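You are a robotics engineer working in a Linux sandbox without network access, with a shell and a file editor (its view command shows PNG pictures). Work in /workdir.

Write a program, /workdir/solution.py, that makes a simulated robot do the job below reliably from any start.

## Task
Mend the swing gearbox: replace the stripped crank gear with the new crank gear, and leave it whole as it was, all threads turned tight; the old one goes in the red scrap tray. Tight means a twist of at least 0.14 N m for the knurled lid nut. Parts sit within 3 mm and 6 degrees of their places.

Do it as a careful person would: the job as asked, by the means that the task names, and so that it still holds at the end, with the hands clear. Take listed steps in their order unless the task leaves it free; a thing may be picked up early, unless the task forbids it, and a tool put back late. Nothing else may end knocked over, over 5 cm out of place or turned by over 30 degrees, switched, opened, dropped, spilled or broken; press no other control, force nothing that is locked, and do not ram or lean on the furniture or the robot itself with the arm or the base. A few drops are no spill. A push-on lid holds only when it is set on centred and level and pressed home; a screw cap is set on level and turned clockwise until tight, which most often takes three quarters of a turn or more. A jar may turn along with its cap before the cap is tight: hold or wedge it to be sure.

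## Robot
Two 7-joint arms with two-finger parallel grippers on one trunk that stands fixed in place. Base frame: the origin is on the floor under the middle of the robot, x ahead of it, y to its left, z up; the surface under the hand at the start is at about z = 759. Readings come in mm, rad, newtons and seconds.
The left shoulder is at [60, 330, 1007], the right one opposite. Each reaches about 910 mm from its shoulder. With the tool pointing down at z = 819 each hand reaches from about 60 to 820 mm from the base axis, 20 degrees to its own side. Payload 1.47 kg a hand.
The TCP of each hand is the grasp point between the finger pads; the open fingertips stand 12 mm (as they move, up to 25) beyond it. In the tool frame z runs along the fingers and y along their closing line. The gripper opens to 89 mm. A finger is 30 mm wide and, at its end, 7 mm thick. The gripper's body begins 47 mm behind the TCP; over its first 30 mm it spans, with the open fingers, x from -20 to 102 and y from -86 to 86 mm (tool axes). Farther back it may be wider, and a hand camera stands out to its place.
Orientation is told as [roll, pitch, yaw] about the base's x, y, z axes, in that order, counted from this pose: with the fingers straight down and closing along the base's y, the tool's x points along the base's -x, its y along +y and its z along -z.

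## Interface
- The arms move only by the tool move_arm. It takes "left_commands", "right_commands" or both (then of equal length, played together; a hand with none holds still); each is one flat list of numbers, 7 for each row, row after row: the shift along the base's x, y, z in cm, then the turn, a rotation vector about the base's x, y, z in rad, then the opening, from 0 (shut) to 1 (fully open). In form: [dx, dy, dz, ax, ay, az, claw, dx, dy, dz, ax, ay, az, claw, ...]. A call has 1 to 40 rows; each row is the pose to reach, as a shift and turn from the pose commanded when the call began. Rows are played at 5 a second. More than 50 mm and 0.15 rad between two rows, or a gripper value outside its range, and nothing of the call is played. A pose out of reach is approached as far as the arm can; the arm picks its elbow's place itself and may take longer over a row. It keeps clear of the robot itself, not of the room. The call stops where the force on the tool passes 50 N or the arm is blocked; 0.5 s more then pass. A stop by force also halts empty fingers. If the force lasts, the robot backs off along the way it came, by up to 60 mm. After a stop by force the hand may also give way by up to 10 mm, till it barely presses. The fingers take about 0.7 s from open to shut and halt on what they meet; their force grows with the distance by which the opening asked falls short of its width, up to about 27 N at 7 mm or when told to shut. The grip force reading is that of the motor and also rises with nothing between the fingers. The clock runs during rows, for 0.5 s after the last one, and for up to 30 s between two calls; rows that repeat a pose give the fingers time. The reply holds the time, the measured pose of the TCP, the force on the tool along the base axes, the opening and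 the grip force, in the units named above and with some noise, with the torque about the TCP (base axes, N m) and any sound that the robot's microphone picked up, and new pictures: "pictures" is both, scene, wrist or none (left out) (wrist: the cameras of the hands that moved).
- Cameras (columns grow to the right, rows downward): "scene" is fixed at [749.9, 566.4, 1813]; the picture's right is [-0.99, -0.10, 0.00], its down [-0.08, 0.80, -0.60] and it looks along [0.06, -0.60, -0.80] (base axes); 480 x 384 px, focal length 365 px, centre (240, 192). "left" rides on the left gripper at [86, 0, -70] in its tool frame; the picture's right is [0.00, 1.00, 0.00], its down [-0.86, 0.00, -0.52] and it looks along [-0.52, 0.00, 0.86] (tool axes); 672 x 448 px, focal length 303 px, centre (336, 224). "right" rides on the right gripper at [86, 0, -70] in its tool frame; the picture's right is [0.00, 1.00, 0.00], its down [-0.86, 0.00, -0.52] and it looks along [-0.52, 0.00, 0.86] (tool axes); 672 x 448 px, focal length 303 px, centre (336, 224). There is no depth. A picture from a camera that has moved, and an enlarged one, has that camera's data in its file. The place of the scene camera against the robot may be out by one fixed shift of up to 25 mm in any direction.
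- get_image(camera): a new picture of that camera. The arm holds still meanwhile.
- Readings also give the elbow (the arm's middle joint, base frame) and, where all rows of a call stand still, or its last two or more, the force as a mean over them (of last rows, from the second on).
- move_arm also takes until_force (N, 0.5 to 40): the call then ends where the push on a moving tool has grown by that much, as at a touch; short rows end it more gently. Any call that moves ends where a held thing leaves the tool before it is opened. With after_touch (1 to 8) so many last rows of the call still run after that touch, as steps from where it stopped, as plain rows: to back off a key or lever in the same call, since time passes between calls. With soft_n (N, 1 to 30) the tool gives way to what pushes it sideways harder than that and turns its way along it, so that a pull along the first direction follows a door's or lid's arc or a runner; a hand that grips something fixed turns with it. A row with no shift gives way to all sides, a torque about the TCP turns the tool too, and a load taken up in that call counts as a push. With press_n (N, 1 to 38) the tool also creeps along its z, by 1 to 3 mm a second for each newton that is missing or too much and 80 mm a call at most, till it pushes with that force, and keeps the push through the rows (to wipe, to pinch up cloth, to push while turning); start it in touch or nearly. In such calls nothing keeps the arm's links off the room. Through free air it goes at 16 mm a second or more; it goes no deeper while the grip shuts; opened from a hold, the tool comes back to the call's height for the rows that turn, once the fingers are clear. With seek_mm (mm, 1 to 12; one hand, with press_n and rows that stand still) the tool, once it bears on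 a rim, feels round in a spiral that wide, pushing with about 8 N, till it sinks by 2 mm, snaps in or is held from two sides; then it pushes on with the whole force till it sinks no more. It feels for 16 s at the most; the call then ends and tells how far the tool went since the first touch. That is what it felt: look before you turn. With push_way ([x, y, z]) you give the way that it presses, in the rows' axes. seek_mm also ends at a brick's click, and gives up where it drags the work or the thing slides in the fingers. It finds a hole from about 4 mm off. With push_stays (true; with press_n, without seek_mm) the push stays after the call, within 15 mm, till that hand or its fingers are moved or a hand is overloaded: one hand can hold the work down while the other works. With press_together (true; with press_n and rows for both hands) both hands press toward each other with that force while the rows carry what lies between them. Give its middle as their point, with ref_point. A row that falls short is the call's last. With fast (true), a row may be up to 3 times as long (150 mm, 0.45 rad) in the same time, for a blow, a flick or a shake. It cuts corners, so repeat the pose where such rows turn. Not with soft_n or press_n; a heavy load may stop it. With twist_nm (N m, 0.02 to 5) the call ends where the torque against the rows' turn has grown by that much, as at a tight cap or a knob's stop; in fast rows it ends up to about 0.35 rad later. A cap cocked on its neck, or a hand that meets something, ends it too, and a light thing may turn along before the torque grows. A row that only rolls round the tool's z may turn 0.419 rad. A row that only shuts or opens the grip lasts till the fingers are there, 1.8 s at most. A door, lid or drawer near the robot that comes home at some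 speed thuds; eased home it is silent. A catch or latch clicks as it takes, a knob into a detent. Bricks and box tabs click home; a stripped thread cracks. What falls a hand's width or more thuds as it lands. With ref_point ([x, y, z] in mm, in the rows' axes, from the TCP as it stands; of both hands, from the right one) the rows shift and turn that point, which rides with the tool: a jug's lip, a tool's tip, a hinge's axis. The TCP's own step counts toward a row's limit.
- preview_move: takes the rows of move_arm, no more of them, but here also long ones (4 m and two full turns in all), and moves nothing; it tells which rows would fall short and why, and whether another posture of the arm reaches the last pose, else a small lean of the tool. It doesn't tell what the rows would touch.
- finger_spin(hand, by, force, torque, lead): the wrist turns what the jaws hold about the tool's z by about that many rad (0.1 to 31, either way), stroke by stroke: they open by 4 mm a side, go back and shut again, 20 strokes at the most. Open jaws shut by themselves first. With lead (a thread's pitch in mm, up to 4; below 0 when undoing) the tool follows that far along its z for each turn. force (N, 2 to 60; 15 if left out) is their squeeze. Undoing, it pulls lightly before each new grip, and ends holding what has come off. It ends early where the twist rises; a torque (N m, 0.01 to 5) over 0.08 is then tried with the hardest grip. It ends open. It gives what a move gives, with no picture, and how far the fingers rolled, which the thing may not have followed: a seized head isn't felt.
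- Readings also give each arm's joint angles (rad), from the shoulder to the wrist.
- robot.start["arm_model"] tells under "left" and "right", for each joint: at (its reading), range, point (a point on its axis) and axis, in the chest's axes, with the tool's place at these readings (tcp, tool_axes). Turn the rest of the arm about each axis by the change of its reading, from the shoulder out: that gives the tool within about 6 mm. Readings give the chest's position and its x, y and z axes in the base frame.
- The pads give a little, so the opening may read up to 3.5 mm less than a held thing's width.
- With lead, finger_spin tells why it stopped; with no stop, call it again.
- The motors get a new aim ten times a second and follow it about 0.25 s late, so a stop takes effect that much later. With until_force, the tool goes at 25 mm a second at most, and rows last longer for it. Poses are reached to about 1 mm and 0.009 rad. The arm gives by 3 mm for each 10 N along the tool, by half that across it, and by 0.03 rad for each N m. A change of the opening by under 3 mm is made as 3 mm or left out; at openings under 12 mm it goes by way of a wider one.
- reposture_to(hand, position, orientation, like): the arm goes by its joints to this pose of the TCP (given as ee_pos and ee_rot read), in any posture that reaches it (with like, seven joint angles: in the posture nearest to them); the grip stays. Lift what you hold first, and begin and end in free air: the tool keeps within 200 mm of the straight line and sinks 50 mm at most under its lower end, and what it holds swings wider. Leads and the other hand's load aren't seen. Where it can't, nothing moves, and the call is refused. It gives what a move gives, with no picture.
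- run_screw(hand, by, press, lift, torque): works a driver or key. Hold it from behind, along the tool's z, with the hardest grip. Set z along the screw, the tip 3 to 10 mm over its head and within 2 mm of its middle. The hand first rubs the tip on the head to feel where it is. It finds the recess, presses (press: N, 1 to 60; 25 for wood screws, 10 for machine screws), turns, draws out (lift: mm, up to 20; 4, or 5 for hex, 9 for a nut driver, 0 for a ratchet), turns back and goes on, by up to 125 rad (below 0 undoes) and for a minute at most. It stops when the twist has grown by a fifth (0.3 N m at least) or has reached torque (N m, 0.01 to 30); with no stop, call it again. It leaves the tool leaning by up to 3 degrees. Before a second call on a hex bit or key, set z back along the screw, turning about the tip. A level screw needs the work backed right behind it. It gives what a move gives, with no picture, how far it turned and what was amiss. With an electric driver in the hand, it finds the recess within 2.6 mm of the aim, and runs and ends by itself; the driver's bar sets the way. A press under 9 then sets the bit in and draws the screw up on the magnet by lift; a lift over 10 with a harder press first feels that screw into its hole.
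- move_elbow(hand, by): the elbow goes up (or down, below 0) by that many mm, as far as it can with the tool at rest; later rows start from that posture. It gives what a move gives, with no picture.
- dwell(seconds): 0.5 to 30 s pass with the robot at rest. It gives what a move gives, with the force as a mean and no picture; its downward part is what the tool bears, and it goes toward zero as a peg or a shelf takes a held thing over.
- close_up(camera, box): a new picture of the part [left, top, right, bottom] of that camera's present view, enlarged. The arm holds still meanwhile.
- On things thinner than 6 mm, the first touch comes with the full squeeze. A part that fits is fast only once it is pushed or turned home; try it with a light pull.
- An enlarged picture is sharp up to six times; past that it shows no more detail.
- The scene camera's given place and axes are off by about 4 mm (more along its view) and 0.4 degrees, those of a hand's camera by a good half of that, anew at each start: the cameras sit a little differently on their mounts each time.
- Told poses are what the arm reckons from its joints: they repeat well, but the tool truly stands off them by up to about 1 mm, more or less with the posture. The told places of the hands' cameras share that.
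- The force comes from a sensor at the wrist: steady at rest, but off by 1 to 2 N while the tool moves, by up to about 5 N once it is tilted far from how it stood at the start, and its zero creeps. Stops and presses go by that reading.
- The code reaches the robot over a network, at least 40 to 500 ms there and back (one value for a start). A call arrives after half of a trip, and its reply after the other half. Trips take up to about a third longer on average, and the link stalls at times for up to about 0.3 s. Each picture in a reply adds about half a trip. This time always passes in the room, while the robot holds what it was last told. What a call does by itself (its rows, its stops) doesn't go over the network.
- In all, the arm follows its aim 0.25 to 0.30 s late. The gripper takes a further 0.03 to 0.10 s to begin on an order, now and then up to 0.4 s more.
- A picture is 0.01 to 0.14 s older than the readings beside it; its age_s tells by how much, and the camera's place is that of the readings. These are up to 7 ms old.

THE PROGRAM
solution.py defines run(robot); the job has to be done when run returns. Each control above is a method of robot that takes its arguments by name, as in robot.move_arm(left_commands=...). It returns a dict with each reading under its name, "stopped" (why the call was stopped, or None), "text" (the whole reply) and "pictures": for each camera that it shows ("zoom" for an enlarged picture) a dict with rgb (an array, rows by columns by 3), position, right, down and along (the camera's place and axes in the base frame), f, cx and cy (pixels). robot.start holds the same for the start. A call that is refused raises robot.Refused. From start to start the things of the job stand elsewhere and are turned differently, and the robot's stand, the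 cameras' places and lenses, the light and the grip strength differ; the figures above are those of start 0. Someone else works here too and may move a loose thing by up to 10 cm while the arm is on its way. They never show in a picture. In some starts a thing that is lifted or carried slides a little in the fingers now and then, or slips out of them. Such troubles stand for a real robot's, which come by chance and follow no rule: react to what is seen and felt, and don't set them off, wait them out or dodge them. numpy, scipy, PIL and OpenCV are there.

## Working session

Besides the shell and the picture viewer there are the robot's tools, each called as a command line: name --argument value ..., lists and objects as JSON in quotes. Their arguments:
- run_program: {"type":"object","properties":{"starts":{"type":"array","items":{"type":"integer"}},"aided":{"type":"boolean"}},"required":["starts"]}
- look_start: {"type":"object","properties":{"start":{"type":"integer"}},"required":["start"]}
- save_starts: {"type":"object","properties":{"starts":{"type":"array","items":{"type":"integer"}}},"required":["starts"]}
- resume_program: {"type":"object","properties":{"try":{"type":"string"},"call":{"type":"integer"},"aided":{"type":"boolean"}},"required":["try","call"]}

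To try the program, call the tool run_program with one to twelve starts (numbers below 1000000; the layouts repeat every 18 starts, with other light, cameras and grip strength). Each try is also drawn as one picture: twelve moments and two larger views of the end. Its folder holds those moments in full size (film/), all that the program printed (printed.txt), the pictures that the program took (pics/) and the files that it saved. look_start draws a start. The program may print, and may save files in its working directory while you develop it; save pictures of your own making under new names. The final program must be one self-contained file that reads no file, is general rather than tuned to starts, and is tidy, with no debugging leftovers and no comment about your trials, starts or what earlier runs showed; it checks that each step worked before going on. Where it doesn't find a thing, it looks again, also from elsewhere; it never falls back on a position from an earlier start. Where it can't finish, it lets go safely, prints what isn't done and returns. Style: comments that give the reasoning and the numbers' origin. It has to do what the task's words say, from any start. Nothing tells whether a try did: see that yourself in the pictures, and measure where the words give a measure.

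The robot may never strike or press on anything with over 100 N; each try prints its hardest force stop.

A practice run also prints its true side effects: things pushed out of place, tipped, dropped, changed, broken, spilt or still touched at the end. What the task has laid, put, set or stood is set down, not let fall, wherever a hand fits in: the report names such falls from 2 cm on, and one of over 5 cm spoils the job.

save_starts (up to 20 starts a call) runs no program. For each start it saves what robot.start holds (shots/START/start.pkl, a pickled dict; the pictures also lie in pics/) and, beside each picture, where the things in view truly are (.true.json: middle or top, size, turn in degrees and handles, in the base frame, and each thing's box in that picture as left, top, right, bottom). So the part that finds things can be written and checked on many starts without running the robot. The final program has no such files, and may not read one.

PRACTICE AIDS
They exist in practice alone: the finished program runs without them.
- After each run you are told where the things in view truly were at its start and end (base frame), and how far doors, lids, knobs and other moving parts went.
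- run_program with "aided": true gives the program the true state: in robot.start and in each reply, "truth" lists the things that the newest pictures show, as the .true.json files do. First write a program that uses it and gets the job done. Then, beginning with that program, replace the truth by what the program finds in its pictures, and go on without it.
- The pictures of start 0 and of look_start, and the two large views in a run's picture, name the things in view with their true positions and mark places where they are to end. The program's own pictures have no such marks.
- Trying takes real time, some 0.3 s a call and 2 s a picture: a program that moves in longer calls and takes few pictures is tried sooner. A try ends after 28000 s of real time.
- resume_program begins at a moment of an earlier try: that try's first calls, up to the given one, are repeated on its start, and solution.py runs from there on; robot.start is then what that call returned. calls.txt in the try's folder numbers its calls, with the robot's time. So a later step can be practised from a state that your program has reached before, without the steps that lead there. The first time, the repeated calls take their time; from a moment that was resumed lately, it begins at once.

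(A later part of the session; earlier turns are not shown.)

```bash
cd /workdir && cat src/b_vision.py src/c_bench.py
```

```text
# ---------------------------------------------------------------------------------------------
# Seeing
# ---------------------------------------------------------------------------------------------

CLIPPED = 250  # within the grain of 255, a channel no longer tells how bright a thing is


def bench_colour(*pictures):
    """The log colour of the bench top: the commonest hue among wide pictures' bright pixels."""
    pixels = np.vstack([cv2.blur(rgb, (5, 5))[::4, ::4].reshape(-1, 3) for rgb in pictures])
    tops = pixels.max(1)
    bright = min(np.percentile(tops, 60), np.percentile(tops[tops < CLIPPED], 85))
    logs = np.log(pixels[(tops >= bright) & (tops < CLIPPED)] + 6.)
    hues = logs[:, [0, 2]] - logs[:, 1:2]
    near = np.ones(len(hues), bool)
    for radius in (.08, .04, .03, .02):
        nearer = np.abs(hues - np.median(hues[near], 0)).max(1) < radius
        near = nearer if nearer.any() else near
    return np.median(logs[near], 0)


class View:
    """A picture with its camera. A hand's picture also knows where the fingers are in it."""

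    def __init__(self, picture, white, tool=None, opening=None, shift=np.zeros(3)):
        self.rgb, self.white, self.tool, self.opening = picture['rgb'], white, tool, opening
        self.eye = np.array(picture['position'], float) + (0 if tool is None else tool.R @ shift)
        self.axes = np.array([picture['right'], picture['down'], picture['along']], float)
        self.focal, self.centre = picture['f'], np.array([picture['cx'], picture['cy']]) - .5
        self.edge_maps = {}

    def project(self, points):
        seen = (points - self.eye) @ self.axes.T
        return self.centre + self.focal * seen[..., :2] / np.maximum(seen[..., 2:], 1)

    def scale(self, point):
        """Pixels to a millimetre at this point."""
        return self.focal / length(point - self.eye)

    def sample(self, image, points):
        """Values of an image where these points show; zero outside of it."""
        pixels = self.project(points).astype(np.float32).reshape(-1, 1, 2)
        chunks = np.array_split(pixels, len(pixels) // 32000 + 1)  # remap's limit is 2 ** 15
        values = [cv2.remap(image, chunk.reshape(1, -1, 2), None, cv2.INTER_LINEAR)[0]
                  for chunk in chunks]
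        return np.concatenate(values).reshape(points.shape[:-1] + image.shape[2:])

    def sees(self, points, margin):
        """Which points are in the picture, and by this margin clear of the fingers."""
        pixels = self.project(points)
        seen = (pixels > 2).all(-1) & (pixels < np.array(self.rgb.shape[1::-1]) - 3).all(-1)
        if self.tool is not None:
            local = self.tool.local(points)
            # Each point is tested against the finger on its own side, mirrored to +y.
            mirror = np.where([False, True, False] & (local < 0), -1, 1)
            eye = self.tool.local(self.eye) * mirror
            rays = local * mirror - eye + 1e-6
            for low, high in finger_blocks(self.opening):
                a, b = (low - margin - eye) / rays, (high + margin - eye) / rays
                seen &= np.minimum(a, b).max(-1) > np.minimum(np.maximum(a, b).min(-1), 1)
        return seen

    def edges(self, blur):
        """The direction of the edges (as a vector at twice its angle) at a blur in pixels.

        Contrast is divided out down to the grain of the picture, so that the faint outline of the
        white gear on the pale bench counts as much as that of the black knob."""
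        level = max(0, round(2 * np.log2(blur)))
        if level not in self.edge_maps:
            blur = 2 ** (level / 2)
            opponents = np.float32([[.33, 1.4, -.8], [.34, -1.4, -.8], [.33, 0, 1.6]])
            logs = cv2.GaussianBlur(np.log(self.rgb + np.float32(12)) @ opponents, (0, 0), blur)
            dx, dy = (cv2.Sobel(logs, -1, *order) * (blur / 8) for order in ((1, 0), (0, 1)))
            xx, yy, xy = (dx * dx).sum(2), (dy * dy).sum(2), (dx * dy).sum(2)
            energy = (xx + yy + cv2.GaussianBlur(xx + yy, (0, 0), 2.5 * blur)) / 2 + .015 ** 2
            self.edge_maps[level] = np.dstack([xx - yy, 2 * xy]) / energy[..., None]
        return self.edge_maps[level]

    def logs(self, rgb):
        """Log colours relative to the bench. Overexposed, the bench itself would pass for white,
        so a clipped channel is taken to be at least as far over the bench as the others."""
        logs, clipped = np.log(rgb + 6) - np.float32(self.white), rgb > CLIPPED
        least = np.where(clipped, logs.max(2, keepdims=True), logs).min(2, keepdims=True)
        return np.where(clipped, np.maximum(logs, least), logs)

    def colours(self):
        """For each of COLOURS, the chance at each pixel that it is that colour."""
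        logs = self.logs(cv2.GaussianBlur(np.float32(self.rgb), (0, 0), max(1, self.focal / 500)))
        tones = np.dstack([logs.mean(2), logs[..., 0] - logs[..., 1], logs[..., 2] - logs[..., 1]])
        likeness = collections.Counter()
        for name, mean, spread in COLOURS:
            distance = (((tones - np.float32(mean)) / np.float32(spread)) ** 2).sum(2)
            # Long tails allow for gloss and shade.
            likeness[name] += (1 + distance / 8) ** -5.5 / np.float32(np.prod(spread))
        total = sum(likeness.values()) + 8  # the constant stands for all other colours
        return {name: value / total for name, value in likeness.items()}


class Outline:
    """The edges of a shape that a view should show, if the shape stands about at this pose."""

    def __init__(self, shape, pose, view):
        eye = pose.local(view.eye)
        curves = shape.curves(eye)
        points, ways = (np.vstack([curve[i] for curve in curves]) for i in (0, 1))
        toothed = np.concatenate([np.full(len(curve[0]), curve[2]) for curve in curves])
        steps = np.geomspace(.6, 2 * shape.radius + shape.height, 24)[:, None]
        seen = ~shape.blocks(points[:, None] + unit(eye - points)[:, None] * steps).any(1)
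        seen &= view.sees(pose(points), .3)
        self.points, self.toothed, self.view = points[seen], toothed[seen], view
        along = view.project(pose(self.points + .1 * ways[seen])) - view.project(pose(self.points))
        angles = 2 * np.arctan2(along[:, 1], along[:, 0])
        self.normals = -np.stack([np.cos(angles), np.sin(angles)], 1)
        self.scale = view.scale(pose(shape.middle))

    def response(self, poses, blur):
        """For each pose, the summed strength of edges that run the right way (blur in mm)."""
        total = np.zeros(len(poses.p))
        # Teeth make a smooth edge only at a blur of about their own size.
        for which, width in ((~self.toothed, blur), (self.toothed, max(blur, .8))):
            if which.any():
                edges = self.view.edges(width * self.scale)
                found = self.view.sample(edges, poses(self.points[which]))
                total += (found * self.normals[which]).sum((1, 2))
        return total


def edge_score(outlines, poses, blur):
    """About 1 where the whole outline lies on edges; a few points alone can't score that."""
    count = sum(len(outline.points) for outline in outlines)
    return sum(outline.response(poses, blur) for outline in outlines) / max(count, 40)


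def colour_score(thing, pose, views, shifts):
    """How much more of the thing's colour lies within its silhouette than round it (-1 to 1)."""
    shape, total = thing.shape, 0
    size = np.hypot(shape.radius, shape.height / 2)
    across = np.linspace(-1.2 * size, 1.2 * size, 17)
    for view in views:
        sight = unit(pose.local(view.eye) - shape.middle)
        side = unit(np.cross(sight, [.6, .8, .01]))
        screen = shape.middle + grid(across, across) @ np.array([side, np.cross(sight, side)])
        rays = screen[:, None] + np.linspace(-size, size, 21)[:, None] * sight
        within = shape.covers(rays).any(1)
        border = ndimage.binary_dilation(within.reshape(17, 17), np.ones((3, 3))).ravel() & ~within
        seen = view.sees(pose(screen), 0)
        within, border = within & seen, border & seen
        weights = within / max(within.sum(), 5) - border / max(border.sum(), 5)
        if weights.any():
            points = (pose + shifts)(screen[weights != 0])
            total = total + view.sample(view.colours[thing.colour], points) @ weights[weights != 0]
    return total / len(views)


def refine(shape, pose, views, spread, blurs):
    """Moves a pose onto the edges, from coarse blur to fine, by the cross-entropy method.

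    spread tells how far it is likely to be off: along the base's axes, then about its own."""
    spread = np.array(spread, float)
    free = spread > 0
    travel = (spread * np.repeat([1, .7 * shape.radius + 5], 3))[free]

    def moved(samples):
        change = np.zeros(samples.shape[:-1] + (6,))
        change[..., free] = samples * spread[free]
        return pose.about(shape.middle, pose.R @ turn(change[..., 3:])) + change[..., :3]

    random = np.random.default_rng(0)
    weights = np.log(21 / np.arange(1, 21))
    weights /= weights.sum()
    mean, scatter = np.zeros(free.sum()), 0
    for blur in blurs:
        outlines = [Outline(shape, moved(mean), view) for view in views]
        scatter = scatter + np.diag(np.minimum(1.5 * blur / travel, 1) ** 2)
        for _ in range(5):
            samples = random.multivariate_normal(mean, scatter, 200)
            # Going one spread away from the guess has to gain about 1 % of a perfect score.
            merit = 60 * edge_score(outlines, moved(samples), blur) - (samples ** 2).sum(1) / 2
            best = samples[np.argsort(-merit)[:len(weights)]]
            scatter, mean = ((best - mean).T * weights) @ (best - mean), weights @ best
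    return moved(mean)


def judge(thing, pose, views):
    """Edge and colour score together: near 2 for a thing in full view, near 0 for bare bench."""
    outlines = [Outline(thing.shape, pose, view) for view in views]
    edges = edge_score(outlines, pose[None], .25)
    return float((edges + colour_score(thing, pose, views, np.zeros((1, 3))))[0])


def best_of(thing, poses, views):
    return max(((judge(thing, pose, views), pose) for pose in poses), key=lambda pair: pair[0])


def fit(thing, views, guesses, reach, spread, keep=1):
    """Tries each guessed pose at all shifts within reach, and refines the best few that differ."""
    shape, grain = thing.shape, thing.shape.grain
    shifts = grain * grid(*(np.arange(-(far // grain), far // grain + 1) for far in reach))
    poses, scores = [], []
    for guess in guesses:
        outlines = [Outline(shape, guess, view) for view in views]
        score = edge_score(outlines, guess + shifts, .65 * grain)
        score += colour_score(thing, guess, views, shifts)
        poses.append(guess + shifts[np.argmax(score)])
        scores.append(score.max())
    # Poses differ by their axis and, for a box, by the line of its long side.
    traits = [np.append(pose.axis, np.outer(pose.R[:, 0], pose.R[:, 0]) * isinstance(shape, Shell))
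              for pose in poses]
    blurs = np.geomspace(.6 * grain, .2, 4)
    return [refine(shape, poses[i], views, spread, blurs)
            for i in peaks(np.array(traits), scores, .45, keep)]


def recognise(thing, views, middle, doubt):
    """The pose of a thing that lies any way up about at this point, and its score.

    doubt tells what to take off the score of a pose in which the thing could hardly lie."""
    shape, boxy = thing.shape, isinstance(thing.shape, Shell)
    count = 70 if boxy else 200  # directions spread evenly by the golden angle, 24 or 14 deg apart
    ups = turn(UP, 2.39996 * np.arange(count)) @ turn(Y, np.arccos(np.linspace(1, -1, count)))
    if boxy:  # its twins cover the other half of the directions, and of the turns about them
        ups = (ups[:count // 2, None] @ turn(UP, around(24)[:12])).reshape(-1, 3, 3)
    guesses = [Pose(middle - up @ shape.middle, up) for up in ups]

    def merit(pose):
        """The views disagree by about a millimetre, so each judges the pose nudged to suit it."""
        nudged = (refine(shape, pose, [view], [1.5] * 3 + [0] * 3, (.6, .3)) for view in views)
        scores = [judge(thing, near, [view]) for near, view in zip(nudged, views)]
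        return np.mean(scores) - doubt(pose)

    reach, spread = [3.01 * shape.grain] * 3, [1.5 * shape.grain] * 3 + [.3, .3, .3 * boxy]
    merits = {pose: merit(pose) for pose in fit(thing, views, guesses, reach, spread, keep=8)}
    best = max(merits, key=merits.get)
    for twin in shape.twins:
        pose, = fit(thing, views, [best * twin], reach, spread)
        merits[pose] = merit(pose)
    return max(merits.items(), key=lambda pair: pair[1])


def blobs(thing, views, centre, reach, floor, count, bias=lambda points: 0):
    """Likely places of a thing's middle: spots of its colour and size on which the views agree.
    Such a spot scores 0.3 to 0.6, and bias adds what else is known about the places."""
    across = np.arange(-reach, reach + 1, thing.bulk / 4)
    heights = np.arange(8, 105, min(thing.bulk / 2, 8))  # it may lie on top of the gearbox
    points = grid(centre[0] + across, centre[1] + across, floor + heights)
    total = witnesses = 0
    for view in views:
        chance, size = view.colours[thing.colour], thing.bulk * view.scale(centre)
        spot, surround = (cv2.GaussianBlur(chance, (0, 0), k * size) for k in (.5, 1.6))
        seen = view.sees(points, 3)
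        total, witnesses = total + view.sample(spot - surround, points) * seen, witnesses + seen
    # One view alone is worth less and leaves the height open: then the lowest place is taken.
    scores = total / np.maximum(witnesses, 1.33) - .0005 * (points[:, 2] - floor) + bias(points)
    return [points[i] for i in peaks(points * [1, 1, .3], scores, 2 * thing.bulk, count)]


def likenesses(thing, views, centre, reach, floor, count, bias):
    """Likely places of a round thing's middle by its outline alone, if it stands on the bench. The
    white gear scores 0.4 to 0.8 even where glare has taken its colour, clutter about 0.3."""
    across = np.arange(-reach, reach + 1, thing.shape.grain)
    feet = grid(centre[0] + across, centre[1] + across, [floor])
    total = witnesses = 0
    for view in views:
        ahead = Pose(view.eye + view.axes[2] * (floor - view.eye[2]) / view.axes[2, 2])
        seen = view.sees(feet, 3)
        total += seen * edge_score([Outline(thing.shape, ahead, view)], Pose(feet), 1.5)
        witnesses += seen
    points = feet + thing.shape.middle
    scores = total / np.maximum(witnesses, 1.33) + bias(points)
    return [points[i] for i in peaks(points, scores, 2 * thing.bulk, count)]


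def find_gearbox(views, centre, reach, floors, pitch):
    """The rough pose of the whole gearbox from its pattern of colours, and a score up to 1."""
    along, abreast = np.arange(-50, 121, 24), [-20, 10, 40]
    plate = np.vstack([grid(along, [-33, 55], [8]), grid([-55], abreast, [8])])
    beside = np.vstack([grid(along, [-58, 81], [0]), grid([-80], abreast, [0])])
    pattern = [('green', 3, plate), ('bench', 1, beside),  # colour, weight and points
               ('grey', 1, grid([-14, 0, 40], [-16, 16], [72])),
               ('brass', 1.5, grid([-37], [0], [84, 90])),
               ('black', 1, grid([21], [-2], [92, 100]))]

    def blurred(view, colour, width):
        return cv2.GaussianBlur(view.colours[colour], (0, 0), width * view.scale(centre))

    chances = [{colour: blurred(view, colour, pitch / 2) for colour, _, _ in pattern}
               for view in views]
    across = np.arange(-reach, reach + 1, pitch)
    places = grid(centre[0] + across, centre[1] + across, floors)
    # Only places with some green near them are worth the whole pattern.
    green = sum(view.sample(blurred(view, 'green', 40), places) for view in views)
    places = places[np.argsort(-green)[:2500]]
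    found = []
    for yaw in around(int(400 / pitch)):
        poses = Pose(places, turn(UP, yaw))
        score = sum(weight * view.sample(chance[colour], poses(points)).mean(1)
                    for view, chance in zip(views, chances) for colour, weight, points in pattern)
        found.append((poses[np.argmax(score)], score.max() / 7.5 / len(views)))
    return max(found, key=lambda pair: pair[1])


def camera_shift(pictures, tool):
    """How far a hand camera sits from its told place (tool frame), judged by the open fingers.

    The brightest value of each pixel over several pictures leaves the black fingers on a light
    ground. tool is the pose at the first picture."""
    view = View(dict(pictures[0], rgb=np.max([picture['rgb'] for picture in pictures], 0)), None)
    jaws, across = OpenJaws(), np.arange(-6, 6.1, .75)
    shifts = grid(across, across, np.arange(-16, 16.1, 1.6)) @ view.axes
    scores = edge_score([Outline(jaws, tool, view)], tool + shifts, 1)
    fits = [refine(jaws, tool + shifts[i], [view], [2, 2, 2, 0, 0, 0], (.6, .35))
            for i in peaks(shifts, scores, 3, 3)]
    best = max(fits, key=lambda pose: edge_score([Outline(jaws, pose, view)], pose[None], .35)[0])
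    return -tool.local(best.p)


# ---------------------------------------------------------------------------------------------
# What stands where
# ---------------------------------------------------------------------------------------------

class Bench:
    """The bench as heights on a grid in the gearbox frame, with the poses of the loose things."""

    CELL, HALF = 2, 450

    def __init__(self, frame, views):
        self.frame, self.level = frame, frame.p[2]
        self.where, self.last_seen = {}, {}  # poses that hold now, and middles that no longer may
        across = np.arange(-self.HALF, self.HALF + 1, self.CELL)
        x, y = np.meshgrid(across, across, indexing='ij')
        self.cells = frame(np.dstack([x, y, 0 * x]).reshape(-1, 3)).reshape(x.shape + (3,))
        self.housing = np.zeros(x.shape, np.float32)
        for x0, x1, y0, y1, top in HOUSING:
            self.housing[(x >= x0) & (x <= x1) & (y >= y0) & (y <= y1)] = top
        for x0, y0, top in PINS:
            self.housing[np.hypot(x - x0, y - y0) <= 2.6] = top
        # On the base plate between box and motor there is hardly room for the fingers.
        self.nook = (self.housing == 8) & (x > 0) & (y > 0)
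        self.known = self.within(self.housing > 0, 25)  # 25 mm for its shadow
        self.beside = self.within(self.housing > 0, 70) & ~self.known
        self.cleared = np.zeros_like(self.known)  # taken for bare, whatever it looks like
        self.learn(views)

    def distance(self, mask):
        """For each cell, how far the nearest cell of the mask is."""
        return self.CELL * cv2.distanceTransform(np.uint8(~mask), cv2.DIST_L2, 5)

    def within(self, mask, radius):
        return self.distance(mask) <= radius

    def learn(self, views):
        """Notes where these views show bare bench top, and what that leaves unexplained."""
        for view in views:
            # The room's floor can have the bench's colour, but a sharp step lies between them:
            # so the bench is what is pale, smooth and in one piece with the gearbox's surroundings.
            logs = view.logs(view.sample(np.float32(view.rgb), self.cells))
            tone = logs.mean(2)
            smooth = ndimage.gaussian_gradient_magnitude(tone, 1.5) < .012
            pale = (tone > -.5) & (np.ptp(ndimage.gaussian_filter(logs, (1, 1, 0)), axis=2) < .15)
            patches = ndimage.label(ndimage.binary_opening(smooth & pale, iterations=3))[0]
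            counts = np.bincount(patches[self.beside], minlength=patches.max() + 1)
            counts[0] = 0
            self.known |= self.within((counts > 300)[patches], 4) & view.sees(self.cells, 3)
        # Stains and specks under 24 mm are no obstacles, and pale patches elsewhere are no bench.
        patches = ndimage.label(~self.within(~self.within(self.known, 12), 12))[0]
        self.top = (patches == patches[self.index(self.frame.p)]) | self.cleared
        # Between the robot and the bench is only air. Anything else that isn't known counts as
        # an obstacle, and where it is over 110 mm across, as a tall one (or the bench's end).
        bearing = np.int32(np.degrees(np.arctan2(self.cells[..., 1], self.cells[..., 0])))
        ranges, front = length(self.cells[..., :2]), np.full(361, np.inf)
        np.minimum.at(front, bearing[self.top], ranges[self.top])
        front = ndimage.maximum_filter1d(front, 5, mode='wrap')
        self.clutter = ~self.top & (ranges > front[bearing] + 30)
        self.tall = self.within(self.distance(~self.clutter) > 55, 60)
        self.beyond = self.tall | ~(self.top | self.clutter)

    def index(self, points):
        cells = np.rint((self.frame.local(points)[..., :2] + self.HALF) / self.CELL).astype(int)
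        cells = np.clip(cells, 0, len(self.housing) - 1)
        return cells[..., 0], cells[..., 1]

    def footprint(self, thing, pose):
        points, heights = pose(thing.shape.points), np.zeros_like(self.housing)
        np.maximum.at(heights, self.index(points), points[:, 2] - self.level)
        return ndimage.grey_closing(heights, 3)

    def note(self, thing, pose):
        """Notes where a thing was seen, which also accounts for the bench that it hides."""
        self.where[thing] = pose
        if np.abs(pose(thing.shape.middle)[2] - self.level) < 20:
            self.known |= self.within(self.footprint(thing, pose) > 0, 8)
            self.learn([])

    def forget(self, thing):
        if thing in self.where:
            self.last_seen[thing] = self.where.pop(thing)(thing.shape.middle)

    def correct(self, point, radius, bare):
        """Overrules what the pictures told about the bench round a point."""
        near = length((self.cells - point)[..., :2]) < radius
        self.known[near] = self.cleared[near] = bare
        self.learn([])

    def solids(self, without=None):
        others = [self.footprint(thing, pose) for thing, pose in self.where.items()
                  if thing is not without]
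        return np.max([self.housing] + others, 0)

    def obstacles(self, without=None, margin=4, tall=500):
        """Heights to keep above, widened by margin. Small unknown things count as 30 mm high."""
        heights = np.maximum(self.solids(without), np.where(self.tall, tall, 30 * self.clutter))
        disc = cv2.getStructuringElement(cv2.MORPH_ELLIPSE, (2 * (margin // self.CELL) + 1,) * 2)
        return cv2.dilate(np.float32(heights), disc)

    def gap(self, heights, points):
        """By how much the lowest of these points clears the heights."""
        return (points[..., 2] - self.level - heights[self.index(points)]).min(-1)

    def supports(self, part):
        """The broad surfaces on which a part could lie; a pose off by 2 mm still meets them."""
        return ndimage.grey_erosion(self.solids(part), 3)

    def bias(self, thing, near):
        """A function that rates places for a thing's middle: not off the bench, within a solid or
        in mid-air, and rather near the given point and away from the furniture."""
        solids, size = self.solids(thing), thing.bulk + 1
        low = ndimage.grey_erosion(solids, 3)
        high = ndimage.grey_dilation(solids, size) + 1.6 * thing.bulk
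        odds = -.15 * self.within(self.tall, 20) - (self.distance(self.top) > 50)

        def rate(points):
            cells, heights = self.index(points), points[:, 2] - self.level
            return (odds[cells] - ((heights < low[cells]) | (heights > high[cells]))
                    - .0005 * length((points - near)[:, :2]))
        return rate

    def doubt(self, part):
        """A function that rates how unlikely it is for the part to lie in a pose: in mid-air, sunk
        into something, or just where something else is that looks like it."""
        supports, props = self.supports(part), ndimage.grey_dilation(self.solids(part), 3)
        double = self.where.get({OLD_GEAR: NEW_GEAR, NEW_GEAR: OLD_GEAR}.get(part))

        def rate(pose):
            # The open box has the lid's size and colour, and the two crank gears have one outline.
            middle = pose(part.shape.middle)
            if (part is LID and length(middle - self.frame(48 * UP)) < 9
                    or double and length((middle - double(part.shape.middle))[:2]) < 9):
                return 2.
            points = pose(part.shape.points)
            amiss = max(self.gap(props, points), -self.gap(supports, points))
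            return np.clip(.03 * (amiss - 3), 0, .3)
        return rate

    def rest(self, part, pose):
        """A seen pose made tidy: level if it nearly is, and lying on what is under it."""
        shape = part.shape
        level = pose.tilt < 2.5 / shape.radius
        if isinstance(shape, Shell):
            axes = turn(UP, pose.heading) if level else pose.R
        else:  # a round part's y is taken level, as the best line to close the fingers along
            axes = self.frame.R if level else \
                turn(UP, np.arctan2(pose.axis[1], pose.axis[0])) @ turn(Y, pose.tilt)
        pose = pose.about(shape.middle, axes)
        gap = self.over_ground(part, pose)
        return pose + UP * (-gap if abs(gap) < 4.5 else 0)

    def over_ground(self, part, pose):
        return self.gap(self.supports(part), pose(part.shape.points))

    def room(self, floor, without):
        """For each cell of the bench top (floor 0) or the tray's floor, the free room round it."""
        return self.distance(~self.top | (np.abs(self.solids(without) - floor) > 2))
```

```bash
cd /workdir && cat src/d_arm.py; sed -n 1,300p src/e_job.py
```

```text
# ---------------------------------------------------------------------------------------------
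# An arm with its camera
# ---------------------------------------------------------------------------------------------

STRETCH = 640  # from the shoulder to the wrist's hinge; the arm is straight at 649
TWIST = 2.65  # the last joint ends at 3.1 either way; the elbow's swing adds up to 0.4
LEAN = 1.15  # leant further, the gripper's body would meet the bench before the fingertips
GENTLE = 3  # the least touch that stands out from the 1 to 2 N misread in motion


class Arm:
    def __init__(self, robot, side):
        self.robot, self.side, self.sign = robot, side, 1 if side == 'left' else -1
        self.shoulder = np.array(robot.start['chest position']) + [60, 330 * self.sign, 0]
        self.held = self.load = None  # the part in the fingers, and its pose in the tool frame
        self.jaws = None  # how they hold it
        self.snapped = False  # whether a snap was heard since this was last cleared
        self.white = self.shift = None  # the camera's calibration
        self.read(robot.start)
        self.claw = self.opening / OPEN
        picture = robot.start['pictures'][side]
        axes = np.array([picture['right'], picture['down'], picture['along']]).T
        self.mount = self.tool.inverse() * Pose(picture['position'], axes)
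        self.lens = picture['f'], np.array([picture['cx'], picture['cy']])

    def read(self, reply):
        """Takes in a reply's readings, and notices if the held part is gone."""
        turned = Rotation.from_euler('xyz', reply[self.side + '_ee_rot']).as_matrix()
        self.tool = Pose(reply[self.side + '_ee_pos'], turned @ DOWN)
        self.opening = reply[self.side + '_width']
        self.joints = np.array(reply[self.side + '_joint angles'])
        self.roll = self.sign * self.joints[6]
        self.elbow = reply[self.side + '_elbow'][2] - self.shoulder[2]
        self.stopped = reply.get('stopped') or ''
        self.snapped |= bool(re.search('heard: .*snap', reply.get('text', '')))
        if self.held and ('left the tool' in self.stopped or self.opening < 6 < self.jaws.width):
            self.held = None
            raise Setback('it slipped out of the fingers')

    def body(self, opening):
        """Points all over the hand, as it is and at another opening, and its load (tool frame)."""
        load = [self.load(self.held.shape.points)] if self.held else []
        return np.vstack([hand_points(round(self.opening), round(opening))] + load)

    # Reach

    def bearing(self, point):
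        return np.arctan2(point[..., 1] - self.shoulder[1], point[..., 0] - self.shoulder[0])

    def twist(self, tool):
        """About where the last joint stands: zero with the camera pointing away from the arm."""
        return wrap(yaw_and_lean(tool)[0] - self.bearing(tool.p) - PI)

    def stretch(self, tool):
        """By the arm model, the wrist's hinge lies 247 mm behind the TCP and 76 off its axis."""
        way = tool.p - 247 * tool.axis - self.shoulder
        return np.hypot((way * tool.axis).sum(-1), length(np.cross(way, tool.axis)) - 76)

    def reaches(self, tool):
        """Whether the hand gets to these poses, and to 60 mm over them."""
        stretch = np.maximum(self.stretch(tool), self.stretch(tool + 60 * UP))
        return (stretch < STRETCH) & (np.abs(self.twist(tool)) < TWIST) & (tool.tilt > PI - LEAN)

    def drawn_in(self, tool):
        """This pose, brought as much nearer to the shoulder as it takes to reach it."""
        nearer = tool + np.arange(0, 300, 2)[:, None] * (turn(UP, self.bearing(tool.p)) @ -X)
        return nearer[np.argmax(self.stretch(nearer) < STRETCH)]

    # Motion

    def ways(self, start, goal):
        """Two lists of poses that lead to a goal: the hand can turn the short way round or the
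        long one. The way that leaves the last joint nearer to its middle comes first."""
        short = wrap(yaw_and_lean(goal)[0] - yaw_and_lean(start)[0])
        twist = self.roll + wrap(self.twist(start) - self.roll)
        twist -= wrap(self.bearing(goal.p) - self.bearing(start.p))
        sweeps = sorted([short, short - np.copysign(2 * PI, short)], key=lambda by: abs(twist + by))
        return [glide(start, goal, sweep, 1 + int(abs(sweep) / 3)) for sweep in sweeps]

    def route(self, goals, step, angle=.14):
        """Poses through these goals in steps that fit a row, with a halt at each goal."""
        start, poses = self.tool, []
        for goal in goals:
            (yaw, lean), (last_yaw, last_lean) = yaw_and_lean(start), yaw_and_lean(goal)
            sweep = wrap(last_yaw - yaw)
            count = 1 + int(max(length(goal.p - start.p) / step,
                                (abs(sweep) + length(last_lean - lean)) / angle))
            poses += glide(start, goal, sweep, count) + [goal]
            start = goal
        return poses

    def commands(self, poses):
        """Rows are reckoned from the measured pose, so that errors don't add up. Their turns count
        on past half a turn, or a preview would take the hand all the way back there."""
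        rows, turned = [], np.zeros(3)
        for pose in poses:
            vector = Rotation.from_matrix(pose.R @ self.tool.R.T).as_rotvec()
            turned = min(vector, vector - 2 * PI * unit(vector), key=lambda v: length(v - turned))
            rows += [*(pose.p - self.tool.p) / 10, *turned, min(self.claw, 1)]
        return {self.side + '_commands': list(map(float, rows))}

    def play(self, poses, **options):
        for first in range(0, len(poses), 40):
            reply = self.robot.move_arm(**self.commands(poses[first:first + 40]), **options)
            self.read(reply)
            if 'out of reach' in reply['text']:
                self.stopped = 'out of reach'
            if self.stopped:
                return

    def move(self, *goals, opening=None):
        """Through free air."""
        if opening is not None:
            self.claw = opening / OPEN
        # Carried at 125 mm/s, a part that slips out is not flung along and tipped over.
        self.play(self.route(goals, step=25 if self.held else 45))
        if self.stopped:
            raise Setback('the arm was stopped: ' + self.stopped)

    def reset(self):
        """Takes the empty hand high over the bench, and there back to the arm's first posture."""
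        place, angles, joints = (self.robot.start[self.side + reading]
                                 for reading in ('_ee_pos', '_ee_rot', '_joint angles'))
        high = self.drawn_in(self.tool + UP * (place[2] - self.tool.p[2]))
        self.play(self.route([high], step=45))
        if self.tool.p[2] > place[2] - 100:  # on its way by the joints it may sink by 50 mm
            with contextlib.suppress(self.robot.Refused):
                self.read(self.robot.reposture_to(hand=self.side, position=place,
                                                  orientation=angles, like=joints))

    def unwind(self):
        """A move close by the shoulder can wind its first and third joint up toward their ends at
        3.05. And leaning the hand can flip the wrist over (its hinge then reads below zero), or
        swing the elbow down and in until the trunk blocks it."""
        if (np.abs(self.joints[[0, 2]]).max() > 2.2 or self.joints[5] < 0) and not self.held:
            self.reset()
        elif self.elbow < 60:
            self.read(self.robot.move_elbow(hand=self.side, by=200))

    def misses(self, goal):
        """How far the tool is from a goal: distance and angle."""
        return length(goal.p - self.tool.p), goal.angle_to(self.tool)

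    def align(self, goal):
        """Gets there exactly. The joints' play leaves an error of about 1 mm, which repeats as
        long as the hand comes from the same side: so it backs off and comes again."""
        for _ in range(3):
            distance, angle = self.misses(goal)
            if distance < .5 and angle < .008:
                return
            self.move(goal * Pose(-8 * UP), goal)
        distance, angle = self.misses(goal)
        if distance > 3 or angle > .05:
            raise Setback('the hand does not get there')

    def feel(self, goal, force=GENTLE):
        """Goes slowly toward a goal until it touches, and tells how far short it stopped. Since the
        force is misread in motion, a touch only counts when a firmer go gets no farther."""
        for firmer in (0, 4, 4, 4):
            before = self.tool.p
            self.play(self.route([goal], step=3), until_force=force + firmer)
            if not self.stopped or (firmer and length(self.tool.p - before) < 1):
                break
        return self.misses(goal)[0]

    def press(self, force, **options):
        self.play([self.tool] * 3, press_n=force, **options)

    def set_jaws(self, opening):
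        self.claw = opening / OPEN
        self.play([self.tool] * 3)

    def spin(self, calls=4, **options):
        """Turns the nut stroke by stroke until that stops, which takes several calls. Tells how
        far the fingers have rolled."""
        rolled = 0
        for _ in range(calls):
            reply = self.robot.finger_spin(hand=self.side, **options)
            self.read(reply)
            self.claw = self.opening / OPEN
            rolled += sum(map(float, re.findall(r'rolled: (-?[\d.]+)', reply['text'])))
            if self.stopped:
                break
        return rolled

    def can_follow(self, goals):
        rows = self.commands(self.route(goals, step=150, angle=.5)[:40])
        try:
            return 'fall short' not in self.robot.preview_move(**rows)['text']
        except self.robot.Refused:  # more than two full turns in all
            return False

    # Camera

    def snapshot(self):
        picture = self.robot.get_image(camera=self.side)['pictures'][self.side]
        return picture, self.tool, self.opening

    def view(self, picture, tool, opening):
        return View(picture, self.white, tool, opening, self.shift)

    def close_up(self, point, zoom):
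        focal, centre = self.lens
        seen = (self.tool * self.mount).local(point)
        half = centre / zoom
        corner = np.clip(centre + focal * seen[:2] / seen[2], half, 2 * centre - half) - half
        box = np.concatenate([corner, corner + 2 * half]).astype(int).tolist()
        picture = self.robot.close_up(camera=self.side, box=box)['pictures']['zoom']
        return self.view(picture, self.tool, self.opening)


# ---------------------------------------------------------------------------------------------
# Ways to hold a part
# ---------------------------------------------------------------------------------------------

def plain_grip(part, spin):
    """The tool's pose in the part's frame for the grip from above in which the part is fitted."""
    return Pose(UP * part.grip_height, hand_axes(spin))


def grips_on(part, point, closing, width, rim=0):
    """All tool poses (in the part's frame) that put the pads on a hold without fouling the rest
    of the part, their width, and a cost for being shallow, thin or off centre."""
    spins = around(16)[:8] if isinstance(part.shape, Round) and closing is Y else [0]
    square = turn(swing(Y, closing)) @ DOWN
    spin, slant, flip, aside, depth = grid(spins, around(48), [0, PI],
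                                           [0, -6, 6, -11, 11], [14, 9, 5, 3]).T
    axes = turn(UP, spin) @ turn(closing, slant) @ square @ turn(UP, flip)
    tips = np.stack([-aside, 0 * aside, depth - rim], 1)
    grips = Pose(point, axes) * Pose(tips - UP * fingertip(width))
    x, y, z = np.moveaxis(grips.inverse()(part.shape.points[::3]), -1, 0)
    fouled = z < -35  # the gripper's body begins at z = -47
    for corner in finger_blocks(width + 16)[:, 1] + 2:
        fouled |= (np.abs(x) < corner[0]) & (np.abs(y) < corner[1]) & (z < corner[2]) \
            & (np.abs(y) > width / 2 + 2)
    clear = ~fouled.any(1)
    cost = (aside / 13) ** 2 + (2.6 / depth) ** 2 + .3 * (width < 6)
    return grips[clear], width, cost[clear]


@functools.lru_cache(None)
def firm_grips(part):
    return [grips_on(part, *hold) for hold in part.holds]


def loose_grips(part, pose):
    """Grips across a part in any level direction. It settles between the pads as it likes, but
    they get it out of a corner where the firm ones don't fit in."""
    middle = part.shape.middle
    for closing in turn(UP, around(24)[:12] + .01) @ X @ pose.R:
        extent = (part.shape.points - middle) @ closing
        if np.ptp(extent) < OPEN - 16:
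            point = middle + closing * (extent.max() + extent.min()) / 2
            yield grips_on(part, point, closing, np.ptp(extent))


def toppled(part, ups):
    """If a part is let go with one of these directions pointing up, the one that ends up so."""
    arms = part.shape.points - part.shape.points.mean(0)
    for _ in range(400):  # a degree at a time, it falls away from its lowest point
        lowest = arms[(ups @ arms.T).argmin(1)]
        ups = unit(ups + .0175 * unit(lowest - ups * (lowest * ups).sum(1)[:, None]))
    return ups


@functools.lru_cache(None)
def rests(part):
    """Directions in a part's frame that may point up when it is let go. For each, how far from
    upright it then ends, even if it was tilted 6 degrees more, and how far it has to fall."""
    spins, tilts = grid(around(16), np.radians([0, 8, 16, *range(30, 181, 15)])).T
    ups, steeper = (turn(UP, spins) @ turn(Y, tilts + more) @ UP for more in (0, .1))
    ends = toppled(part, steeper)
    return ups, np.arccos(ends[:, 2]), length(swing(ups, ends))


def best_rests(part, grips, jaws):
    """For each grip, the best of these ways to set the part down before the hand meets the bench:
    the direction that is then up, and a cost, which is infinite if there is none."""
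    ups, tilts, falls = rests(part)
    floor = (part.shape.points @ ups.T).min(0)
    lowest = np.array([(grip(hand_points(*jaws)) @ ups.T).min(0) for grip in grips])
    lean = np.arccos(np.clip(-grips.axis @ ups.T, -1, 1))
    # Held by a wall or a rim, a part has a finger under it, and must not be left to fall onto that.
    costs = 3 * tilts + (10 if jaws.width < 6 else 1.5) * falls + lean ** 2 / 2
    costs[(lowest < floor + 1.5) | (lean > LEAN)] = np.inf
    return ups[costs.argmin(1)], costs.min(1)


# ---------------------------------------------------------------------------------------------
# The job
# ---------------------------------------------------------------------------------------------

BENCH_GUESS = np.array([550., 0., 759.])  # the middle of the robot's reach, at the told height
SEEN = .95  # a thing scores 1.2 to 1.8 where it is (see judge), and far less where it isn't
GLIMPSED = .55  # and from 0.9 on where the gearbox hides some of it
SHADED = .35  # between the fingers its colour is lost in the shade, and its edges alone give 0.7
SPARE = 12  # room under hand and load on their way
APPROACH = 45  # the last stretch to a grip runs straight along the fingers, and begins with a look
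TIGHT = .18  # N m on the nut: the 0.14 asked, and 0.04 for the error of the wrist's reading
PITCH = .8  # of its M5 thread

# Wide looks: a point on the bench (gearbox frame) and a turn of the hand. The first round covers
# the work place, the others see behind the gearbox and farther out.
LOOKS = [[(-175, 0, 0), (-50, 0, 0), (75, 0, 0)],
         [(120, 40, PI), (-80, -40, PI)],
         [(-40, -120, PI / 2), (-40, 160, -PI / 2), (-230, 0, -PI / 2), (140, -80, PI / 2)]]


class Job:
    def __init__(self, robot):
        self.robot = robot
        self.arms = [Arm(robot, 'left'), Arm(robot, 'right')]
        self.main = self.arm = None  # the arm that does the job, and the one now at work
        self.frame = self.bench = None
        self.spin = 0  # the main hand's yaw at the gearbox, in the gearbox frame
        self.spare = SPARE
        self.tried = []  # tool poses of the grips since a part was last picked up properly
        self.dead_ends = []  # and those at which one could not be set down
        self.home = {}  # each part's pose in the gearbox, as measured before it is taken off

    def steps(self):
        return [('find the gearbox, the tray and the new gear', self.survey),
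                ('pull the knob off', lambda: self.take_off(KNOB)),
                ('unscrew the lid nut', lambda: self.take_off(NUT)),
                ('lift the lid off', lambda: self.take_off(LID)),
                ('lift the worm wheel out', lambda: self.take_off(WHEEL)),
                ('put the stripped gear into the scrap tray', self.scrap),
                ('fit the new crank gear', lambda: self.put_on(NEW_GEAR)),
                ('fit the worm wheel', lambda: self.put_on(WHEEL)),
                ('fit the lid', lambda: self.put_on(LID)),
                ('screw the lid nut tight', lambda: self.put_on(NUT)),
                ('push the knob home', lambda: self.put_on(KNOB)),
                ('see that the stripped gear is still in the tray', self.review)]

    def persist(self, task, step):
        """Does a step. After a setback it sets aside what it holds and begins the step anew."""
        for _ in range(10):
            try:
                if self.arm and self.arm.held:
                    self.set_aside()
                return step()
            except (Setback, self.robot.Refused) as setback:
                print(f'{task}: {setback}; trying again')
        raise Stuck('it went wrong too often')

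    # Getting about

    def overhead(self, way, opening):
        """The corners of a way that is drawn taut like a string over all that stands under it. Low
        is safe: from higher up, a part that slips out rolls farther."""
        arm, bench = self.arm, self.bench
        path = [arm.tool] + arm.route(way, step=5, angle=.05)[:-1]
        lifts = np.zeros(len(path))
        if bench:  # until it is mapped, the hands stay far above everything
            points = arm.body(arm.opening if opening is None else opening)
            # At 22 mm plus the spare it also clears a part that someone has moved unnoticed.
            heights = np.maximum(bench.obstacles(tall=30), 22)
            lifts = np.maximum([self.spare - bench.gap(heights, pose(points)) for pose in path], 0)
        hull = upper_hull(lifts)
        knots = sorted({*hull, *range(0, len(path), 60)})  # under half a turn from one to the next
        corners = [arm.drawn_in(path[i] + np.interp(i, hull, lifts[hull]) * UP) for i in knots]
        return corners + [way[-1]] * bool(lifts[-1])

    def travel(self, goal, opening=None):
        """Goes to a pose by a way that is clear and that the arm can follow."""
        arm = self.arm
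        arm.unwind()
        for way in arm.ways(arm.tool, goal):
            corners = self.overhead(way, opening)
            if arm.can_follow(corners):
                if corners[0].p[2] > arm.tool.p[2]:  # the jaws only change once they are clear
                    arm.move(corners[0])
                return arm.move(*corners[1:], opening=opening)
        if not arm.held:
            arm.reset()
        raise Setback('the arm cannot get there')

    def viewpoint(self, point, distance, yaw, opening):
        """A clear pose from which the tool points at a place: from above, or leant if it is far."""
        arm = self.arm
        bearing = arm.bearing(point)
        yaw = bearing + PI + np.clip(wrap(yaw - bearing - PI), -TWIST, TWIST)
        for lean in np.arange(0, .9, .1):
            axes = hand_axes(yaw, turn(UP, bearing) @ -Y * lean)
            pose = Pose(point - distance * axes[:, 2], axes)
            if self.bench:
                gap = self.bench.gap(self.bench.obstacles(tall=30), pose(arm.body(opening)))
                pose = pose + UP * max(0, self.spare + 3 - gap)
            if arm.stretch(pose) < STRETCH:
                break
        return arm.drawn_in(pose)

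    def withdraw(self, arm):
        """Takes a hand back beside the trunk, where it is out of the other's way and view."""
        self.arm = arm
        place = arm.shoulder + [190, 90 * arm.sign, 90]
        twist = np.clip(arm.roll, -2, 2)
        self.travel(Pose(place, hand_axes(arm.bearing(place) + PI + twist)), OPEN)

    def use(self, arm):
        if arm is not self.arm:
            self.withdraw(self.arm)
            self.arm = arm
            arm.reset()
            if arm.white is None:
                self.look_around(LOOKS[0])

    # Finding things

    def look_around(self, looks):
        """Wide views from 290 mm up. The first ones of a camera also serve to calibrate it."""
        arm, shots = self.arm, []
        for x, y, spin in looks:
            yaw = self.frame.heading + self.spin + spin
            self.travel(self.viewpoint(self.frame([x, y, 0]), 290, yaw, OPEN), OPEN)
            shots.append(arm.snapshot())
        if arm.white is None:
            arm.white = bench_colour(*(picture['rgb'] for picture, _, _ in shots))
            arm.shift = camera_shift([picture for picture, _, _ in shots], shots[0][1])
        views = [arm.view(*shot) for shot in shots]
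        if self.bench:
            self.bench.learn(views)
        return views

    def look_closely(self, point, distance, zoom):
        """Three views of a place. The camera rides beside the tool, so turning the hand moves it;
        it then sweeps a circle of 102 mm, which has to keep off the furniture."""
        views, aim = [], point
        if self.bench:
            roomy = self.bench.cells[~self.bench.within(self.bench.tall, 120)]
            aim = np.append(roomy[np.argmin(length(roomy - point)), :2], point[2])
        for twist in np.array([2.1, 0, -2.1]) * np.copysign(1, self.arm.roll):
            yaw = self.arm.bearing(aim) + PI + twist
            self.travel(self.viewpoint(aim, distance, yaw, OPEN), OPEN)
            views.append(self.arm.close_up(point, zoom))
        return views

    def inspect(self, part, pose, reach, spread, least=GLIMPSED):
        """Fits a part near a pose in one new close view. None if it isn't there like that."""
        view = self.arm.close_up(pose(part.shape.middle), 1.8 if part is LID else 3.3)
        spread = np.array(spread) * [1, 1, 1, 1, 1, part is LID]
        # A coarse search can end on the wrong one of two parallel edges, so a fine one competes.
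        poses = fit(part, [view], [pose], reach, spread)
        poses.append(refine(part.shape, pose, [view], spread, (1, .5, .2)))
        score, found = best_of(part, poses, [view])
        return found if score > least else None

    def first_sight(self):
        """The gearbox's rough pose, and the views that show it. If the first pictures don't, the
        hands spread out and turn, so that their fingers hide other parts of the bench."""
        pictures = dict(self.robot.start['pictures'])
        for attempt in range(3):
            views = [View(pictures[arm.side], bench_colour(pictures[arm.side]['rgb']),
                          arm.tool, arm.opening) for arm in self.arms]
            scene = View(pictures['scene'], bench_colour(pictures['scene']['rgb']))
            floors = BENCH_GUESS[2] + np.arange(-75, 76, 25)
            frame, score = find_gearbox(views + [scene], BENCH_GUESS, 700, floors, 12)
            if score > .25:
                return frame, views
            for arm in self.arms:
                place = arm.shoulder + [400, (150 * attempt - 130) * arm.sign, 130]
                goal = Pose(place, hand_axes(arm.bearing(place) + arm.sign * (1 - attempt * 2.)))
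                arm.move(*arm.ways(arm.tool, goal)[0])
                pictures[arm.side] = arm.snapshot()[0]
            pictures['scene'] = self.robot.get_image(camera='scene')['pictures']['scene']
        raise Stuck('the gearbox is nowhere to be seen')

    def choose_arm(self, views):
        """The arm that must reach the gearbox from above and has the least stretch to the rest.
        Its camera best points away from the motor."""
        loose = [blobs(thing, views, self.frame.p, 260, self.frame.p[2], 1)[0] * [1, 1, 0]
                 + UP * self.frame.p[2] for thing in (NEW_GEAR, TRAY)]

        def cost(choice):
            arm, spin = choice
            at_seats = Pose(self.frame([KNOB.seat, NUT.seat]) + 30 * UP,
                            hand_axes(self.frame.heading + spin))
            stretch = max(arm.stretch(at_seats).max(), arm.stretch(Pose(loose, DOWN)).max())
            return stretch + 1000 * (not arm.reaches(at_seats).all()) + 40 * spin
        self.main, self.spin = min(((arm, spin) for arm in self.arms for spin in (0, PI)), key=cost)

    def set_frame(self, knob, nut):
        """The feet of knob and nut sit on the long shaft and the stud, and so give the frame."""
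        seen, drawn = knob - nut, KNOB.seat - NUT.seat
        axes = turn(UP, np.arctan2(seen[1], seen[0]) - np.arctan2(drawn[1], drawn[0]))
        self.frame = Pose((knob + nut) / 2 - axes @ (KNOB.seat + NUT.seat) / 2, axes)

    def foot_of(self, part, views, rise):
        """Where a part on top of the gearbox stands. rise is how far the height may be off."""
        pose, = fit(part, views, [Pose(self.frame(part.seat))], [12, 12, rise],
                    [3, 3, rise / 7, 0, 0, 0])
        if judge(part, pose, views) < GLIMPSED:
            raise Setback(f'the {part.name} does not show on the gearbox')
        return pose.p

    def measure_gearbox(self, views):
        """With the height known, each view places knob and nut by itself. What is left of the
        camera's error, 1 to 2 mm, turns with the hand and so can be told from their true places."""
        feet = np.array([[self.foot_of(part, [view], 0) for part in (KNOB, NUT)] for view in views])
        axes = np.array([view.tool.R[:, :2] for view in views])
        means = feet.mean(1)
        error = np.linalg.lstsq(np.vstack(axes - axes.mean(0)), np.ravel(means - means.mean(0)))[0]
        self.arm.shift = self.arm.shift - [*error, 0]
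        self.set_frame(*(feet.mean(0) - axes.mean(0) @ error))

    def touch_bench(self):
        """The bench's height: pictures tell it to 2 mm, a touch with the shut fingers to 0.5."""
        arm, bench = self.arm, self.bench
        spots = bench.cells[::5, ::5][bench.room(0, None)[::5, ::5] > 35]
        spots = spots[np.argsort(length(spots - self.frame.p))]
        tools = Pose(spots + UP * fingertip(0), hand_axes(self.frame.heading + self.spin))
```

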